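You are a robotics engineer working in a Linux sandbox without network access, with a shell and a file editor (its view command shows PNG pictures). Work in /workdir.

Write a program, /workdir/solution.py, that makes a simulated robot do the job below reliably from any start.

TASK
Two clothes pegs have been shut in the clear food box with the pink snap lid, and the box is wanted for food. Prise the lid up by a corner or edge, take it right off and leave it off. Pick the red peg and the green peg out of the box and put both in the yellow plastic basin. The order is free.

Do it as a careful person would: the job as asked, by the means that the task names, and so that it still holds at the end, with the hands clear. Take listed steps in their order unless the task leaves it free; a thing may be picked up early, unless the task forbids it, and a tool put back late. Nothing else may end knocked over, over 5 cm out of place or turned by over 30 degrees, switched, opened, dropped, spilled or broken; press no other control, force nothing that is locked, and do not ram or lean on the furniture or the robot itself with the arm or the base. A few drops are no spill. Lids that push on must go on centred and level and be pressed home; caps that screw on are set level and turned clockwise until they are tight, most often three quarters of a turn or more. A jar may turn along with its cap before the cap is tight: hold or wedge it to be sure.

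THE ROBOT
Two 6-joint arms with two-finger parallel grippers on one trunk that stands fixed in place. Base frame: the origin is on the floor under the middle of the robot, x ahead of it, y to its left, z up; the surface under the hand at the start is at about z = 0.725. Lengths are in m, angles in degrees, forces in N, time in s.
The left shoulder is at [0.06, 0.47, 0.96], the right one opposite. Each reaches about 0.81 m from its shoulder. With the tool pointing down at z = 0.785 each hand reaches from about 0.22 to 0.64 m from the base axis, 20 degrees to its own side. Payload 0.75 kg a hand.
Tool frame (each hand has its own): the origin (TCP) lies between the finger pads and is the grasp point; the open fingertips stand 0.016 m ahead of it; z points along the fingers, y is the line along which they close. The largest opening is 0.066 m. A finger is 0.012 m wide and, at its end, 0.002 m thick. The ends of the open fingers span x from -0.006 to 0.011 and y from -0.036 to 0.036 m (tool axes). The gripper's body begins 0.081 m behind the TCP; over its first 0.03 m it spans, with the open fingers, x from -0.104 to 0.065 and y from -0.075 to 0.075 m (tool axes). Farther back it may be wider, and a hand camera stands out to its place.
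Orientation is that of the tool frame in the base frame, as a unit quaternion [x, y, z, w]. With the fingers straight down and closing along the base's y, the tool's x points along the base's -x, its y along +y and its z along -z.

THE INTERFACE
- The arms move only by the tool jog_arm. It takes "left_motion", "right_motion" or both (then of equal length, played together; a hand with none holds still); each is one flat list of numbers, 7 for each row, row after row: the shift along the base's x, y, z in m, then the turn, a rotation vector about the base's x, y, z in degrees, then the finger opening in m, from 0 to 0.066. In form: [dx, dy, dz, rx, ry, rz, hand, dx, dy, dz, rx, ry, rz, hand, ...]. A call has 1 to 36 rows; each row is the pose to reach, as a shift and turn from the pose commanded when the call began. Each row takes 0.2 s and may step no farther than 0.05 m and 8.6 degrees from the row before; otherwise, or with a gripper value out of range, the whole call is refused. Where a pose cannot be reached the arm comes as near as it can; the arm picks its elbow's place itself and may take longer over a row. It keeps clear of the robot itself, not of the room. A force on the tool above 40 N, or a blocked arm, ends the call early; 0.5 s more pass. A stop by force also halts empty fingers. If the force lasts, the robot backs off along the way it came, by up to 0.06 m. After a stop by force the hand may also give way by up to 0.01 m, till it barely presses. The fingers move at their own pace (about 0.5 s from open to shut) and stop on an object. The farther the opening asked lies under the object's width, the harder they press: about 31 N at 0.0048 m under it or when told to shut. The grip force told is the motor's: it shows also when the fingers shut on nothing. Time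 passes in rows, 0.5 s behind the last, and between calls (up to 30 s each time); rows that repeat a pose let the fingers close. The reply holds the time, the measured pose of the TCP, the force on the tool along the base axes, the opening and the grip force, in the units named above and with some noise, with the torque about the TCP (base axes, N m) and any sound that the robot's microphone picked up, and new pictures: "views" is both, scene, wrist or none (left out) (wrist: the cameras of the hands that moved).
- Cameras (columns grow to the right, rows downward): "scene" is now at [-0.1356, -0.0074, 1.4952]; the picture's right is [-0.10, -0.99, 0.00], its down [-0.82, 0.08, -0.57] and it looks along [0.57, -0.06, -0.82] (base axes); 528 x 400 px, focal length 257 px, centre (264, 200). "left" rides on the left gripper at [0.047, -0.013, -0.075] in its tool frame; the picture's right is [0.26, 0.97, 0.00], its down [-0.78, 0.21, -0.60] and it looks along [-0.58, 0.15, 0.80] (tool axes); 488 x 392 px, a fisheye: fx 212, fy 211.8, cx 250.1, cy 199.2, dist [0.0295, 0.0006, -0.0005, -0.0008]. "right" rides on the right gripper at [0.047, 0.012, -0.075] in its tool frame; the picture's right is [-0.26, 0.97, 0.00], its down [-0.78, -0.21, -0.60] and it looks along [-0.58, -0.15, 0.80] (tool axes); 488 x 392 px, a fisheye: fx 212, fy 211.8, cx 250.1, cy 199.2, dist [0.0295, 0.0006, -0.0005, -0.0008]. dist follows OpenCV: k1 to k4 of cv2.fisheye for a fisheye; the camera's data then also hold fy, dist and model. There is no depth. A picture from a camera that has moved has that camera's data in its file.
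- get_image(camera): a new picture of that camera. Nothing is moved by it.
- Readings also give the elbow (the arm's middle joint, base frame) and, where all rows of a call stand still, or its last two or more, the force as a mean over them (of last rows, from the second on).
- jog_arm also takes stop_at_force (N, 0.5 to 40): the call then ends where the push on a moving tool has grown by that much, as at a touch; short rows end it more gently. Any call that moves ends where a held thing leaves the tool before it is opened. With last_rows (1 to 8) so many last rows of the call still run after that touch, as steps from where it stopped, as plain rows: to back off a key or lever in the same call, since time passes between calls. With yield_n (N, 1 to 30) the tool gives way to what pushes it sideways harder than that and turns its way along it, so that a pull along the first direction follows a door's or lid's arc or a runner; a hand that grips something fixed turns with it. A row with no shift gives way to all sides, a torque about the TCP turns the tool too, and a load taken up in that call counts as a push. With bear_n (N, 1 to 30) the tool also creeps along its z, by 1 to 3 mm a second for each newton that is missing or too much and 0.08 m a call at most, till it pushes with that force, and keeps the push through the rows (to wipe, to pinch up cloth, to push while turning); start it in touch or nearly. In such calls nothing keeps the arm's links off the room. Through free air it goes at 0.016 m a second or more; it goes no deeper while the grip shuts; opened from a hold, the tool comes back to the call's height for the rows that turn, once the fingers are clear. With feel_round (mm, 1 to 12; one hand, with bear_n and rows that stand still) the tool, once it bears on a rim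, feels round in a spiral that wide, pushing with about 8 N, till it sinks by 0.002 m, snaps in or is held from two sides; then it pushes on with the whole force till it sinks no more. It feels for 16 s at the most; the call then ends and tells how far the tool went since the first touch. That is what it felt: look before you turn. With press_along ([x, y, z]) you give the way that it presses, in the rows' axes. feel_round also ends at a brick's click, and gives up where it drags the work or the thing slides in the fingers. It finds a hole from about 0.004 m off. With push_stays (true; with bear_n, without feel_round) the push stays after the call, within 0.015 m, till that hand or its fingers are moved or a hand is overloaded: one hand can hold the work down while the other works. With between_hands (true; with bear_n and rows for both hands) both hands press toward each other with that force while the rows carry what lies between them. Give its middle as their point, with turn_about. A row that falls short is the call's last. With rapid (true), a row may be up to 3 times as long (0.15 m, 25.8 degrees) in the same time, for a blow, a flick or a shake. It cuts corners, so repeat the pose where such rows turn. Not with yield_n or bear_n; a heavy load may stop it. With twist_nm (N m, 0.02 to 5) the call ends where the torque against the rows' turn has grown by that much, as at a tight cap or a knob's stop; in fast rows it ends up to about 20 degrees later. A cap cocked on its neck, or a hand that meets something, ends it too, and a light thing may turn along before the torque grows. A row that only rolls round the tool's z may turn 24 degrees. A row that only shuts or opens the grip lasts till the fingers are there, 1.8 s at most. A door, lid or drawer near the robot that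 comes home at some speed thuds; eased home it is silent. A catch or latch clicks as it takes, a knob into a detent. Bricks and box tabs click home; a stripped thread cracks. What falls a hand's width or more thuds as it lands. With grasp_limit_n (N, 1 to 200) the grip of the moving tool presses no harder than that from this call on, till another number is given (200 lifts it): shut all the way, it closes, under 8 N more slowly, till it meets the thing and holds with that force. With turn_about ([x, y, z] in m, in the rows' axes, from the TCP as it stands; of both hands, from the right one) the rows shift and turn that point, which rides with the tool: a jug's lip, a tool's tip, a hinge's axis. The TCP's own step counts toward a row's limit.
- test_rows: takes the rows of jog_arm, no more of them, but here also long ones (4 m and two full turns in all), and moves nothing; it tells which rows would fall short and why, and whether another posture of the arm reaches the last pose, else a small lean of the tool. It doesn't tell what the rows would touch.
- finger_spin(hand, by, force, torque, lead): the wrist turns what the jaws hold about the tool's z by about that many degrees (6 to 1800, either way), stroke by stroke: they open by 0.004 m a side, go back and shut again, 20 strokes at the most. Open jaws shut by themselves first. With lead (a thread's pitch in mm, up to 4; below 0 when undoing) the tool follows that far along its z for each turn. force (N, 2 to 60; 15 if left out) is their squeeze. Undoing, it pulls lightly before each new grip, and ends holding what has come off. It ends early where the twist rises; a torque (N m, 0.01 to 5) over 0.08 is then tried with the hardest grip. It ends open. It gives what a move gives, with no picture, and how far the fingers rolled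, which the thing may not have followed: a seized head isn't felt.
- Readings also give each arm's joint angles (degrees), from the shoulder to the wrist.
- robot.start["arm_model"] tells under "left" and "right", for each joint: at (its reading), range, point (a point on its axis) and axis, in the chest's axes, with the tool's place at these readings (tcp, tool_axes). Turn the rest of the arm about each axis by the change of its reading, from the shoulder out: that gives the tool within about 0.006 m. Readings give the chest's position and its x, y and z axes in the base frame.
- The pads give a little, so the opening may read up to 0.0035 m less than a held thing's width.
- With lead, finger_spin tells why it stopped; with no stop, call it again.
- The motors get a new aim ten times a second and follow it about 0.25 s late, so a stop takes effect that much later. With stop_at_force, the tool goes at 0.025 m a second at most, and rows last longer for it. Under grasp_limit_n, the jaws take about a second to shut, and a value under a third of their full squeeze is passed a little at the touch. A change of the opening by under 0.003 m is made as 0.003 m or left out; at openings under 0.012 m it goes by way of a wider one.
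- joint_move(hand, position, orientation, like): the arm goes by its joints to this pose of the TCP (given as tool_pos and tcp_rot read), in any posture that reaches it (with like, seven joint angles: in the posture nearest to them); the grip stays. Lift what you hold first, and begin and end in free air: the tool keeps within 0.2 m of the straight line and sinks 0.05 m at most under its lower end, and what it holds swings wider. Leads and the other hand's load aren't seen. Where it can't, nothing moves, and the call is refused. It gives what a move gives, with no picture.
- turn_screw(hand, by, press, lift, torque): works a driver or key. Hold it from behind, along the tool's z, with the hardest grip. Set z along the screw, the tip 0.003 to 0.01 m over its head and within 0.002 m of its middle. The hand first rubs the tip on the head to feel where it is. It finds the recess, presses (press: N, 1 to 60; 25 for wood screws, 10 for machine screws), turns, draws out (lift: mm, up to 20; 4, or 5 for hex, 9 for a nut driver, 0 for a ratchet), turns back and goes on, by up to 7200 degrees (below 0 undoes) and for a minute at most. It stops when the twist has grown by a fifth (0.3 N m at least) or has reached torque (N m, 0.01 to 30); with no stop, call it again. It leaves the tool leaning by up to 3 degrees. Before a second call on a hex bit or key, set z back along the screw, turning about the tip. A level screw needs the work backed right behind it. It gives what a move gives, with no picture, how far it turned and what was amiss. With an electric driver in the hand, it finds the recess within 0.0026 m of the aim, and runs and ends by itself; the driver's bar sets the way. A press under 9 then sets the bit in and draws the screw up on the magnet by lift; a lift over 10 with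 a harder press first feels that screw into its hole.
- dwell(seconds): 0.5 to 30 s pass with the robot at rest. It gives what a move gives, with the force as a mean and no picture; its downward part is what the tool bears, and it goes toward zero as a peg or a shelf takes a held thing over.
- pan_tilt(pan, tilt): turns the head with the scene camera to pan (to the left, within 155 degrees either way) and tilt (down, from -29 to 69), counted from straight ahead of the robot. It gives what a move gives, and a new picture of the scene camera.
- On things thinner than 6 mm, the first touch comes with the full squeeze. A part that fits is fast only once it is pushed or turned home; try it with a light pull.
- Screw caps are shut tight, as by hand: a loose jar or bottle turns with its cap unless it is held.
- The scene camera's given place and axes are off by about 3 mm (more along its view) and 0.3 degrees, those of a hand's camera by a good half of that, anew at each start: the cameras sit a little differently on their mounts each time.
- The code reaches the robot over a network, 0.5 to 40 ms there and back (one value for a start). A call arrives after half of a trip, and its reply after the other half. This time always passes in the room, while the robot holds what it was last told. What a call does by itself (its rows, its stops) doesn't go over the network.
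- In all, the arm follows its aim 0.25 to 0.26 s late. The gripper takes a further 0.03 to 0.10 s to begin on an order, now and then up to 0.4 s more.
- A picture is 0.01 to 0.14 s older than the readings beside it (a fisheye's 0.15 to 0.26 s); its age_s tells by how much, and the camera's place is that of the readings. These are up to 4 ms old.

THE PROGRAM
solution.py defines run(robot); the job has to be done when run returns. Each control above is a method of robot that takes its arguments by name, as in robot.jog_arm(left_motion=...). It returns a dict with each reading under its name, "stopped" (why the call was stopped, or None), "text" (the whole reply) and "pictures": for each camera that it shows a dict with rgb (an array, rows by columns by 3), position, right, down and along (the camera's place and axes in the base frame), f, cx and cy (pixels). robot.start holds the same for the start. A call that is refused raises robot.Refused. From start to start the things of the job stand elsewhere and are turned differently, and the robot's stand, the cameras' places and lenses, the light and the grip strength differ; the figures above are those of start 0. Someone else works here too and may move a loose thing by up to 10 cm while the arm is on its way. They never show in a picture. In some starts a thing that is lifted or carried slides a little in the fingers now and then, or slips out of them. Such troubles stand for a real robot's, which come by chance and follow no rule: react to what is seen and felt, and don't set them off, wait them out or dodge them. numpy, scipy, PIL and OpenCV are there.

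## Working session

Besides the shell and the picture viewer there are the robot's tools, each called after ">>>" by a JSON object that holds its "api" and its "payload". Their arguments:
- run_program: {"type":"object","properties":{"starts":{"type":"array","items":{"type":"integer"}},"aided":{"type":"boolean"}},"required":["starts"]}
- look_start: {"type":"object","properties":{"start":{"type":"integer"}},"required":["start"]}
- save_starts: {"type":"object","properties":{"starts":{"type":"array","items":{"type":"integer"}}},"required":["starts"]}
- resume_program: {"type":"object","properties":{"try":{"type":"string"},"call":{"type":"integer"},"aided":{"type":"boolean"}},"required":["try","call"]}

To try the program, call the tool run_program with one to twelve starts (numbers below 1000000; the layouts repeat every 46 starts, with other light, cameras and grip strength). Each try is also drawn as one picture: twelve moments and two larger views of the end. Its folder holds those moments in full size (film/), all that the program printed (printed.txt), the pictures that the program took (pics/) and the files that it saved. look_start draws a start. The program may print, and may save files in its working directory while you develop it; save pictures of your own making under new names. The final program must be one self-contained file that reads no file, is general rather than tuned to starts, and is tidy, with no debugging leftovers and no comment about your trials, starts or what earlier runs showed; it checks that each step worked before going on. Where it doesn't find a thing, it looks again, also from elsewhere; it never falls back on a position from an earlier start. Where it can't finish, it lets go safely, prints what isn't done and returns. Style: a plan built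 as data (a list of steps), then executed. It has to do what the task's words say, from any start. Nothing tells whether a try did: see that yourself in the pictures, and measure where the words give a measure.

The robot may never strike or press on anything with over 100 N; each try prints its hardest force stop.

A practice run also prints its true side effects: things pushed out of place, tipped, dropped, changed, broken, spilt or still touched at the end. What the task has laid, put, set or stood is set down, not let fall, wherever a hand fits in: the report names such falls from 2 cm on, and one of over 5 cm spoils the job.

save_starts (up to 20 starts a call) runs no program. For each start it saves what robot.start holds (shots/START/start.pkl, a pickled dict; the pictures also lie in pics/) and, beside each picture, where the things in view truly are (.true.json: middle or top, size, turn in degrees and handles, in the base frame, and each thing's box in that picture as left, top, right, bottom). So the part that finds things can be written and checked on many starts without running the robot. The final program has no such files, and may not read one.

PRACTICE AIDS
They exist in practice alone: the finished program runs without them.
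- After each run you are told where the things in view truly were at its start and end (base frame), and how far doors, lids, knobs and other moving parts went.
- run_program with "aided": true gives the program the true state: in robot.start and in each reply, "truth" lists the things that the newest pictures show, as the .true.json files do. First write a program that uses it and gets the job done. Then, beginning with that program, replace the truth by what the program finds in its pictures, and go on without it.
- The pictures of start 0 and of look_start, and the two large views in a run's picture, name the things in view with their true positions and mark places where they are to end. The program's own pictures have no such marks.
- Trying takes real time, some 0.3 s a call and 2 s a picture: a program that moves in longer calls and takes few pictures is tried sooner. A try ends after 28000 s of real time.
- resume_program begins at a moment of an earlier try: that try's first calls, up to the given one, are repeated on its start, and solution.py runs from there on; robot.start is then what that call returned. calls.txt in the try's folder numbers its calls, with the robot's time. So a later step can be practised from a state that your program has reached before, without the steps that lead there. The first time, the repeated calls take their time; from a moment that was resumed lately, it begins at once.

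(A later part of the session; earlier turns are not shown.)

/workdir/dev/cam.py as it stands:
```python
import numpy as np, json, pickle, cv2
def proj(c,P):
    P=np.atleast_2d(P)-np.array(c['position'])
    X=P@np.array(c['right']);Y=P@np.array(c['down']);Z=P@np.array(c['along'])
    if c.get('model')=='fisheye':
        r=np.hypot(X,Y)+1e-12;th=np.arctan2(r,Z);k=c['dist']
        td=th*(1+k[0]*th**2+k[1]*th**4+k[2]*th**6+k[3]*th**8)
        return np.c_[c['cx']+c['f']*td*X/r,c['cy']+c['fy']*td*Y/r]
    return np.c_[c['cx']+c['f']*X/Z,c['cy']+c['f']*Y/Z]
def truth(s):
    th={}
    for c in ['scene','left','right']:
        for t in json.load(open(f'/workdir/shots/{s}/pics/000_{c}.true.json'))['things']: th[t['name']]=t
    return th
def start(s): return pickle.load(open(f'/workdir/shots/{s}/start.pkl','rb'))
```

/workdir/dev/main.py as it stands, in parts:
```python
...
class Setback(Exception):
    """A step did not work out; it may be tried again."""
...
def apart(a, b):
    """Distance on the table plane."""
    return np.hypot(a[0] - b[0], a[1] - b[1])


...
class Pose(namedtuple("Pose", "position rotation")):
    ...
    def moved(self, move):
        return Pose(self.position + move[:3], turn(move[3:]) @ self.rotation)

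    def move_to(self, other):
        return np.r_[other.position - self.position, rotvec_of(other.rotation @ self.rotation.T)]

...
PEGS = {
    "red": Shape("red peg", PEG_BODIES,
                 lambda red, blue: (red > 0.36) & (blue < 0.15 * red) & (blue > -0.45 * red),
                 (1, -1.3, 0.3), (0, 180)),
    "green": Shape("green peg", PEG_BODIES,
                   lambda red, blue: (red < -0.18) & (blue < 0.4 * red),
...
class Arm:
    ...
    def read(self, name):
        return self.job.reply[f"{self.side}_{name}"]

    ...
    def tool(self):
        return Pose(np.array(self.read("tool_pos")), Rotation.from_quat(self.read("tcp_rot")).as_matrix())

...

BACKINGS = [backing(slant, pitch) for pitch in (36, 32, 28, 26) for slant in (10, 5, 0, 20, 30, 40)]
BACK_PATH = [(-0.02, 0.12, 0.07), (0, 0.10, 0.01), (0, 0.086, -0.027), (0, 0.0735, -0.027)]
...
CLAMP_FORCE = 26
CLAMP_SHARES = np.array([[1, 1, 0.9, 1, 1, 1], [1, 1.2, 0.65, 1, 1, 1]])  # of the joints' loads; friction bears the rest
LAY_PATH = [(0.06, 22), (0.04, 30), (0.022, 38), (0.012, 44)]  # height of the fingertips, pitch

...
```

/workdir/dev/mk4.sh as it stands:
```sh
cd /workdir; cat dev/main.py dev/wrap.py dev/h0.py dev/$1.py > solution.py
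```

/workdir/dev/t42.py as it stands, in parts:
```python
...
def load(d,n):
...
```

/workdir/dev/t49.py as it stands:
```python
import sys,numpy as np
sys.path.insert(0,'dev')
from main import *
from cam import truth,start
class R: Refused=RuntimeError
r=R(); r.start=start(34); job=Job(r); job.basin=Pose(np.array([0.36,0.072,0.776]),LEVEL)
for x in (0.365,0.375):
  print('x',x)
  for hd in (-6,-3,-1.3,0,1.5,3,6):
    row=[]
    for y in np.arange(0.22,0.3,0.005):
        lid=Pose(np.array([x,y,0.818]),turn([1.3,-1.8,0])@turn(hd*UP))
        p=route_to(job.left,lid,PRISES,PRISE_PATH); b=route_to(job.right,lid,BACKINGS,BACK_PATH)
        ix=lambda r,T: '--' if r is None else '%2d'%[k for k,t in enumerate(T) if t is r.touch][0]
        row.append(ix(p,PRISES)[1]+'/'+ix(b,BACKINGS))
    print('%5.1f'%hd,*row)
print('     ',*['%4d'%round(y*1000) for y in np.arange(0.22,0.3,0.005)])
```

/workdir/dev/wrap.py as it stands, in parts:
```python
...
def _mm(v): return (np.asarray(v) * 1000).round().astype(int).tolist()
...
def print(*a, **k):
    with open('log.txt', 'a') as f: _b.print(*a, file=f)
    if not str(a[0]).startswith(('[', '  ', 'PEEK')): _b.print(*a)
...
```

```bash
cd /workdir; python3 - <<'E'
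import re
p='dev/main.py'; s=open(p).read()
s=s.replace("for pitch in (36, 32, 28, 26) for slant in (10, 5, 0, 20, 30, 40)]","for pitch in (36, 32, 28) for slant in (10, 5, 0, 20, 30, 40)]")
open(p,'w').write(s)
E
python3 dev/t49.py; awk 'length>120{print FILENAME":"FNR": "length}' dev/main.py
```

```text
x 0.365
 -6.0 0/13 0/13 0/13 0/13 0/13 0/13 0/-- 0/-- 0/-- 0/ 2 0/ 1 0/ 1 0/ 1 0/-- 0/-- 0/--
 -3.0 0/ 7 0/12 0/13 0/13 0/13 0/13 0/13 0/13 0/13 0/13 0/ 2 0/ 1 0/ 0 0/-- 0/-- 0/--
 -1.3 0/12 0/12 0/12 0/12 0/12 0/12 0/13 0/13 0/13 0/13 0/-- 0/-- 0/ 0 0/-- 0/-- 0/--
  0.0 0/ 6 0/ 6 0/ 6 0/ 6 0/ 6 0/12 0/12 0/12 0/12 0/12 0/-- 0/-- 0/-- 0/-- 0/-- 0/--
  1.5 0/ 6 0/ 6 0/ 6 0/ 6 0/ 6 0/12 0/12 0/12 0/12 0/12 0/12 0/12 0/12 0/-- 0/-- 0/--
  3.0 0/ 6 0/ 6 0/ 6 0/ 6 0/ 6 0/12 0/12 0/12 0/12 0/12 0/12 0/12 0/12 0/-- 0/-- 0/--
  6.0 0/ 6 0/ 6 0/ 6 0/ 6 0/ 6 0/12 0/12 0/12 0/12 0/12 0/12 0/12 0/-- 0/-- 0/-- 0/--
x 0.375
 -6.0 0/ 7 0/13 0/13 0/13 0/13 0/13 0/13 0/13 0/-- 0/ 1 0/ 1 0/ 1 0/-- 0/-- 0/-- 0/--
 -3.0 0/12 0/12 0/12 0/13 0/13 0/13 0/13 0/13 0/13 0/-- 0/-- 0/ 0 0/-- 0/-- 0/-- 0/--
 -1.3 0/ 6 0/ 6 0/12 0/12 0/12 0/12 0/12 0/12 0/13 0/-- 0/-- 0/-- 0/-- 0/-- 0/-- 0/--
  0.0 0/ 6 0/ 6 0/ 6 0/ 6 0/ 6 0/12 0/12 0/12 0/12 0/12 0/12 0/12 0/-- 0/-- 0/-- 0/--
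  1.5 0/ 6 0/ 6 0/ 6 0/ 6 0/ 6 0/12 0/12 0/12 0/12 0/12 0/12 0/12 0/-- 0/-- 0/-- 0/--
  3.0 0/ 6 0/ 6 0/ 6 0/ 6 0/12 0/12 0/12 0/12 0/12 0/12 0/12 0/12 0/-- 0/-- 0/-- 0/--
  6.0 0/ 6 0/ 6 0/ 6 0/ 6 0/12 0/12 0/12 0/12 0/12 0/12 0/12 0/-- 0/-- 0/-- 0/-- 0/--
       220  225  230  235  240  245  250  255  260  265  270  275  280  285  290  295
dev/main.py:705: 121
```

```bash
cd /workdir; python3 - <<'E'
p='dev/main.py'; s=open(p).read()
s=s.replace("""CLAMP_SHARES = np.array([[1, 1, 0.9, 1, 1, 1], [1, 1.2, 0.65, 1, 1, 1]])  # of the joints' loads; friction bears the rest
""","""# The share of its load that each joint of each arm is to bear; friction bears the rest.
CLAMP_SHARES = np.array([[1, 1, 0.9, 1, 1, 1], [1, 1.2, 0.65, 1, 1, 1]])
""")
open(p,'w').write(s)
E
cat dev/wrap.py; cat dev/mk2.sh dev/mk4.sh; cat dev/h0.py; ls dev; ls runs | tail -12; grep -il "slip\|left the" runs/*/log.txt runs/*/printed.txt runs/*/calls.txt 2>/dev/null | head
```

```text
# ---- development logging
import pickle as _pickle, time as _time
np.set_printoptions(precision=3, suppress=True, linewidth=220)
_find, _call, _picture = find, Job.call, Job.picture
_state = dict(n=0, truth=None)
def _mm(v): return (np.asarray(v) * 1000).round().astype(int).tolist()
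def find(picture, shape, guess, spread, within, share=0.6):
    t = _time.process_time(); pose = _find(picture, shape, guess, spread, within, share)
    _pickle.dump(dict(n=picture.n, shape=shape.name, guess=tuple(guess), spread=spread, within=within, pose=pose and tuple(pose)), open('finds.pkl', 'ab'))
    print(f"   FIND #{picture.n} {shape.name}", pose and (_mm(pose.position), rotvec_of(pose.rotation).round(1).tolist(), 'moved', _mm(pose.position - guess.position)), round(_time.process_time() - t, 1))
    return pose
def _log_call(self, control, **a):
    try: _call(self, control, **a)
    finally:
        R = self.reply
        for side in ([a['hand']] if 'hand' in a else [k[:-7] for k in a if k.endswith('_motion')]):
            arm = self.left if side == 'left' else self.right
            m = a.get(side + '_motion')
            import inspect
            who = [f.function for f in inspect.stack()[1:9] if f.function not in ('jog', 'play_rows', 'command', 'reach', 'carry_out', 'run', '<genexpr>')][:2]
            print(f"[{R['clock']}] {'<'.join(who)} {side[0]}", 'JM' if m is None else _mm(m[-7:-4]), '->', _mm(arm.tip), 'F', np.round(arm.read('wrist_force')).astype(int).tolist(), arm.read('opening'), 'q', arm.angles.round().astype(int).tolist() if m is None else '', R.get('heard') or '', R['stopped'] or '', *[l[l.find('(row'):][:90] for l in R['text'].splitlines() if 'out of reach' in l])
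def _log_picture(self, control, name, **a):
    r = self.send(control, **a); p = Picture(r['pictures'][name], self.gains[name]); _state['n'] += 1; p.n = _state['n']
    side = name if name != 'scene' else 'left'
    _pickle.dump(dict(pic=r['pictures'][name], gains=self.gains[name], name=name, read={k: v for k, v in self.reply.items() if k not in ('pictures', 'text')}, truth=r.get('truth')), open(f'p{p.n:02d}.pkl', 'wb'))
    T = r.get('truth') or []
    print(f"  PIC #{p.n} {name}", ' | '.join(f"{t['name'].split()[-1]} {_mm(t['centre'])} {t.get('yaw'):.0f} {t.get('tilt')}" for t in T if t['name'] in ('lid', 'food box', 'plastic basin', 'clothes peg')))
    return p
Job.call, Job.picture = _log_call, _log_picture
def peek(job, name='left', tag=''):
    r = job.robot.get_image(camera=name); T = r.get('truth') or []
    print(f"  PEEK {tag}", ' | '.join(f"{t['name'].split()[-1]} {_mm(t['centre'])} {t.get('yaw'):.0f} {t.get('tilt')}" for t in T if t['name'] in ('lid', 'food box')),
          *[f"{a.side[0]} {_mm(a.tip)} F {np.round(a.read('wrist_force')).astype(int).tolist()}" for a in job.arms])
import builtins as _b
def print(*a, **k):
    with open('log.txt', 'a') as f: _b.print(*a, file=f)
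    if not str(a[0]).startswith(('[', '  ', 'PEEK')): _b.print(*a)
_MODEL = {'left': {'at': [44.19, 22.69, 0.0, 79.33, 0.0, 78.6, 44.02], 'range': [[-175.0, 175.0], [-104.0, 70.0], [0.0, 0.0], [2.0, 178.0], [-175.0, 175.0], [-105.0, 126.0], [-175.0, 175.0]], 'point': [[0.06, 0.47, -0.048], [0.06, 0.47, 0.0], [0.06, 0.47, 0.0], [0.1824, 0.351, 0.2538], [0.3226, 0.2147, 0.2122], [0.3927, 0.1465, 0.1913], [0.3919, 0.1473, 0.0866]], 'axis': [[0.0, 0.0, -1.0], [0.6971, 0.717, 0.0], [0.0, 0.0, 0.0], [0.6971, 0.717, 0.0], [-0.7013, 0.6818, 0.2082], [0.6971, 0.717, 0.0001], [0.0077, -0.0076, 0.9999]], 'slides': [False, False, False, False, False, False, False], 'tcp': [0.3913, 0.148, -0.0084], 'tool_axes': [[-1.0, 0.0022, 0.007], [0.0023, 1.0, 0.0076], [-0.0069, 0.0076, -0.9999]]}, 'right': {'at': [41.0, 9.61, 0.0, 89.81, 0.01, 81.16, 40.82], 'range': [[-175.0, 175.0], [-104.0, 70.0], [0.0, 0.0], [2.0, 178.0], [-175.0, 175.0], [-105.0, 126.0], [-175.0, 175.0]], 'point': [[0.06, -0.47, -0.0481], [0.06, -0.47, 0.0], [0.06, -0.47, 0.0], [0.1421, -0.3986, 0.2858], [0.291, -0.2692, 0.2531], [0.3655, -0.2045, 0.2367], [0.3647, -0.2052, 0.132]], 'axis': [[0.0, 0.0, 1.0], [-0.656, 0.7548, 0.0], [0.0, 0.0, 0.0], [-0.656, 0.7548, 0.0], [0.7446, 0.6472, -0.1637], [-0.656, 0.7548, 0.0001], [-0.0078, -0.0066, -0.9999]], 'slides': [False, False, False, False, False, False, False], 'tcp': [0.364, -0.2058, 0.037], 'tool_axes': [[-1.0, -0.0021, 0.007], [-0.0022, 1.0, -0.0066], [-0.007, -0.0066, -1.0]]}}
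_init = Job.__init__
def _resume_init(self, robot):
    if 'arm_model' not in robot.start:
        robot.start['arm_model'] = _MODEL
        robot.start.setdefault('chest position', [0, 0, 0.96]); robot.start.setdefault('chest axes', np.eye(3).tolist())
    if len(robot.start.get('pictures') or ()) < 3:
        robot.start['pictures'] = {n: robot.get_image(camera=n)['pictures'][n] for n in ('left', 'right', 'scene')}
    _init(self, robot)
Job.__init__ = _resume_init


_clamp = clamp_box
def clamp_box(job, *a):
    undo = _clamp(job, *a)
    print('  CLAMP', round(squeeze(job)), [np.round(a.read('wrist_force')).tolist() for a in job.arms])
    return undo
cd /workdir; cat dev/main.py dev/wrap.py > solution.py
cd /workdir; cat dev/main.py dev/wrap.py dev/h0.py dev/$1.py > solution.py

def tl(job):
    T = job.robot.get_image(camera='scene')['truth']
    return ''.join(f"{_mm(t['centre'])}{t['yaw']:.0f}/{t['tilt']}" for t in T if t['name'] == 'lid').replace(', ', ',') or '?'
S.pkl
cam.py
col.py
e1.py
e10.py
e11.py
e12.py
e13.py
e2.py
e3.py
e4.py
e5.py
e6.py
e7.py
e8.py
e9.py
f1.py
f10.py
f2.py
f3.py
f4.py
f5.py
f6.py
f7.py
f8.py
f9.py
fing.py
g0.py
g1.py
g2.py
g3.py
h0.py
h1.py
h10.py
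h11.py
h12.py
h13.py
h14.py
h15.py
h16.py
h17.py
h18.py
h19.py
h2.py
h20.py
h21.py
h3.py
h4.py
h5.py
h6.py
h7.py
h8.py
h9.py
kin0.py
last.sh
lib0.py
m0.png
m1.png
m2.png
m3.png
main.py
main_v1.py
main_v10.py
main_v11.py
main_v2.py
main_v3.py
main_v4.py
main_v5.py
main_v6.py
main_v7.py
main_v8.py
main_v9.py
mk.sh
mk2.sh
mk3.sh
mk4.sh
mont.py
o.png
o2.png
ov.py
ov2.py
pr.sh
show.py
sm.py
sm2.py
summ.py
t1.py
t10.py
t11.py
t12.py
t13.py
t14.py
t15.py
t16.py
t17.py
t18.py
t19.py
t2.py
t20.py
t21.py
t22.py
t23.py
t24.py
t25.py
t26.py
t3.py
t30.py
t31.py
t32.py
t33.py
t34.py
t35.py
t36.py
t37.py
t38.py
t39.py
t4.py
t40.py
t41.py
t42.py
t43.py
t44.py
t45.py
t46.py
t47.py
t48.py
t49.py
t5.py
t50.py
t6.py
t7.py
t8.py
t9.py
tips.py
tri.py
vis0.py
wrap.py
x0.py
091_start232
091_start242
091_start260
091_start274
092_start216
092_start225
092_start239
092_start254
092_start255
092_start264
092_start266
092_start273
runs/033_start0/log.txt
runs/033_start1/log.txt
runs/033_start2/log.txt
runs/033_start3/log.txt
runs/019_start0/printed.txt
runs/033_start0/printed.txt
runs/033_start1/printed.txt
runs/033_start2/printed.txt
runs/033_start3/printed.txt
```

```bash
cd /workdir; cat runs/0[5-9]*/printed.txt | grep -v '^\[\|^  ' | sed 's/[0-9.]\+/N/g' | cut -c1-150 | sort | uniq -c | sort -rn | head -50; grep -h -i "slip\|left the" runs/033_start0/log.txt runs/019_start0/printed.txt | head -5
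```

```text
    116 Done: the lid is off and both pegs are in the basinN
     32 prise the lid up: stopped in row N (right hand): the force on the tool passed its limit at N N (the readings are from after the stop); the commanded p
     24 take the lid off: the fingers did not get the loose lid
     16 put the green peg in the basin: the left hand does not reach the place for the peg
     14 put the red peg in the basin: the left hand does not see the red peg where it was
      9 put the green peg in the basin: stopped in row N (right hand): the force on the tool passed its limit at N N (the readings are from after the stop); t
      8 put the red peg in the basin: the right hand does not reach the peg
      7 put the red peg in the basin: the right hand does not see the red peg where it was
      7 put the green peg in the basin: the left hand does not reach there
      7 prise the lid up: the lid and the basin are not both in sight
      6 take the lid off: the left hand does not see the lid where it was
      6 let go: the left hand does not reach the place for the peg
      6 Not done: prise the lid up; push the box back; take the lid off; put the green peg in the basin; put the red peg in the basin; check the basin; clear 
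      6 (N, N, -N, -N) FN yNtN+N tilts
      5 put the green peg in the basin: the left hand does not see the green peg where it was
      5 prise the lid up: the left hand does not see the lid where it was
      5 leftstill N l [N, N, N] m[N, N, N] r [N, -N, N] m[N, -N, N] [N, N, N] [N, N, N] 
      5 (N, N, -N, -N) FN yNtN+N N:yNtN+N N:yNtN+N N:yNtN+N ok
      4 prise the lid up: the lid did not pop
      4 prise the lid up: stopped in row N (left hand): the force on the tool passed its limit at N N (the readings are from after the stop); the commanded po
      4 dwell N l [N, N, N] m[N, N, N] r [-N, -N, N] m[-N, -N, N] [N, N, N] [N, N, N] 
      4 back N N N? N? N? N? N? N? N? N? [N, N, N]
      4 Traceback (most recent call last):
      4 Not done: take the lid off; put the green peg in the basin; put the red peg in the basin; check the basin; clear the hands
      4 Not done: put the green peg in the basin; put the red peg in the basin; check the basin; clear the hands
      4 N lid[N,N,N]N/N box[N,N,N]N/N [N, N, N] [ N N  N] shut
      3 the left hand does not see the lid where it was
      3 push the box back: the left hand does not reach the box
      3 lid[N,N,N]N/N box[N,N,N]N/N [N, N, N] [ N  N  N -N  N -N] None
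      3 close N lid[N,N,N]N/N box[N,N,N]N/N shut
      3 Not done: test
      3 Not done: put the red peg in the basin; check the basin; clear the hands
      3 N lid[N,N,N]N/N box[N,N,N]N/N [N, N, N] [-N N  N] shut
      3 N lid[N,N,N]N/N box[N,N,N]N/N [N, N, N] [-N N  N] loose
      3 N N N N N N N ok ok ok
      3 (N, N, N, -N, N) -N N | HN -N N zNtNd[N,N] | -N(N) -N(N) -N(N) zNtNd[N,N]
      2 rightstill N l [N, N, N] m[N, N, N] r [N, -N, N] m[N, -N, N] [N, N, N] [N, N, N] 
      2 rightstill N l [-N, N, N] m[N, N, N] r [N, -N, N] m[N, -N, N] [N, N, N] [N, N, N] 
      2 rightstill N l [-N, N, N] m[-N, N, N] r [N, -N, N] m[N, -N, N] [N, N, N] [N, N, N] 
      2 right_tool_pos: [N, -N, N]
      2 right_tcp_rot: [-N, N, -N, N]
      2 right_opening: N
      2 right_joint angles: [-N, -N, N, N, -N, N, -N]
      2 right_grasp_force: N
      2 right_elbow: [N, -N, N]
      2 put the green peg in the basin: the fingers did not get the green peg
      2 prise the lid up: the box is not between the hands
      2 prise N N N ok ok ok ok ok ok
      2 out lid[N,N,N]N/N box[N,N,N]N/N shut [N, N, N]
      2 out lid[N,N,N]N/N box[N,N,N]N/N loose [N, N, N]
[74.7] prise_lid r [-4, -23, 36] -> [451, -83, 830] F [-6, -3, 0] 0.0149 q   stopped in row 2 (right hand): the held thing left the tool; the commanded pose is now the measured one
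prise: stopped in row 2 (right hand): the held thing left the tool; the commanded pose is now the measured one
[57.3]  l [461.6 382.5 754.5] e [0. 0. 0.] re [0. 0. 0.] F [-3.3, -1.3, 1.3] T [0.17, -0.06, 0.09] 0.0137 0.1 STOP stopped in row 5 (left hand): the held thing left the tool; the commanded pose is now the measured one 
```

```bash
cd /workdir; cat > dev/h22.py <<'E'

# practice harness: lets the load fall once, to exercise the recovery
import os, sys
_once = dict(done=False)
def _mode(job):
    y = job.robot.start['left_tool_pos']
    return 'ABCDEF'[int(round(y[0] * 1e4) + round(y[1] * 1e4)) % 6]
def _drop(job, arm, why):
    _once['done'] = True
    print('EMULATED DROP', why, _mm(arm.tip))
    for opening in (0.05, 0.05, 0):
        job.reply = job.robot.jog_arm(**{arm.side + '_motion': [0, 0, 0, 0, 0, 0, opening] * 4})
    raise Setback('emulated slip')
_reach = Arm.reach
def reach(self, tool, tries=1, near=0.0015, **style):
    job = self.job; mode = _mode(job)
    who = [sys._getframe(k).f_code.co_name for k in (1, 2)]
    if not _once['done'] and self.load:
        far = apart(tool.position, self.tool.position) > 0.08
        def part(share):
            _reach(self, self.tool.moved(share * self.tool.move_to(tool)), **style)
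        if self.load == 'lid' and who[0] == 'lay_lid':
            if mode == 'A': _drop(job, self, 'lid over box')
            if mode == 'B' and far: part(0.35); _drop(job, self, 'lid early')
            if mode == 'C' and far: part(0.7); _drop(job, self, 'lid late')
        if self.load in PEGS and who[0] == 'carry':
            if mode == 'D': _drop(job, self, 'peg over box')
            if mode == 'E' and far: part(0.5); _drop(job, self, 'peg halfway')
            if mode == 'F' and far and self.load == 'red': part(0.75); _drop(job, self, 'peg late')
    return _reach(self, tool, tries, near, **style)
Arm.reach = reach
E
sh dev/mk4.sh h22; python3 - <<'E'
import pickle,glob
for d in sorted(glob.glob('/workdir/shots/*'),key=lambda s:int(s.split('/')[-1]))[:46]:
    s=pickle.load(open(d+'/start.pkl','rb')); y=s['left_tool_pos']
    print(d.split('/')[-1],'ABCDEF'[int(round(y[0] * 1e4) + round(y[1] * 1e4)) % 6],end='; ')
E
```

```text
0 B; 1 B; 2 C; 3 C; 4 E; 5 B; 6 C; 7 C; 8 C; 9 C; 10 D; 11 A; 12 E; 13 C; 14 E; 15 E; 16 E; 17 E; 18 B; 19 F; 20 E; 21 D; 22 C; 23 C; 24 B; 25 D; 26 E; 27 A; 28 B; 29 B; 30 A; 31 D; 32 D; 33 B; 34 C; 35 E; 36 E; 37 B; 38 B; 39 E; 40 A; 41 A; 42 E; 43 B; 44 E; 45 D; 
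```

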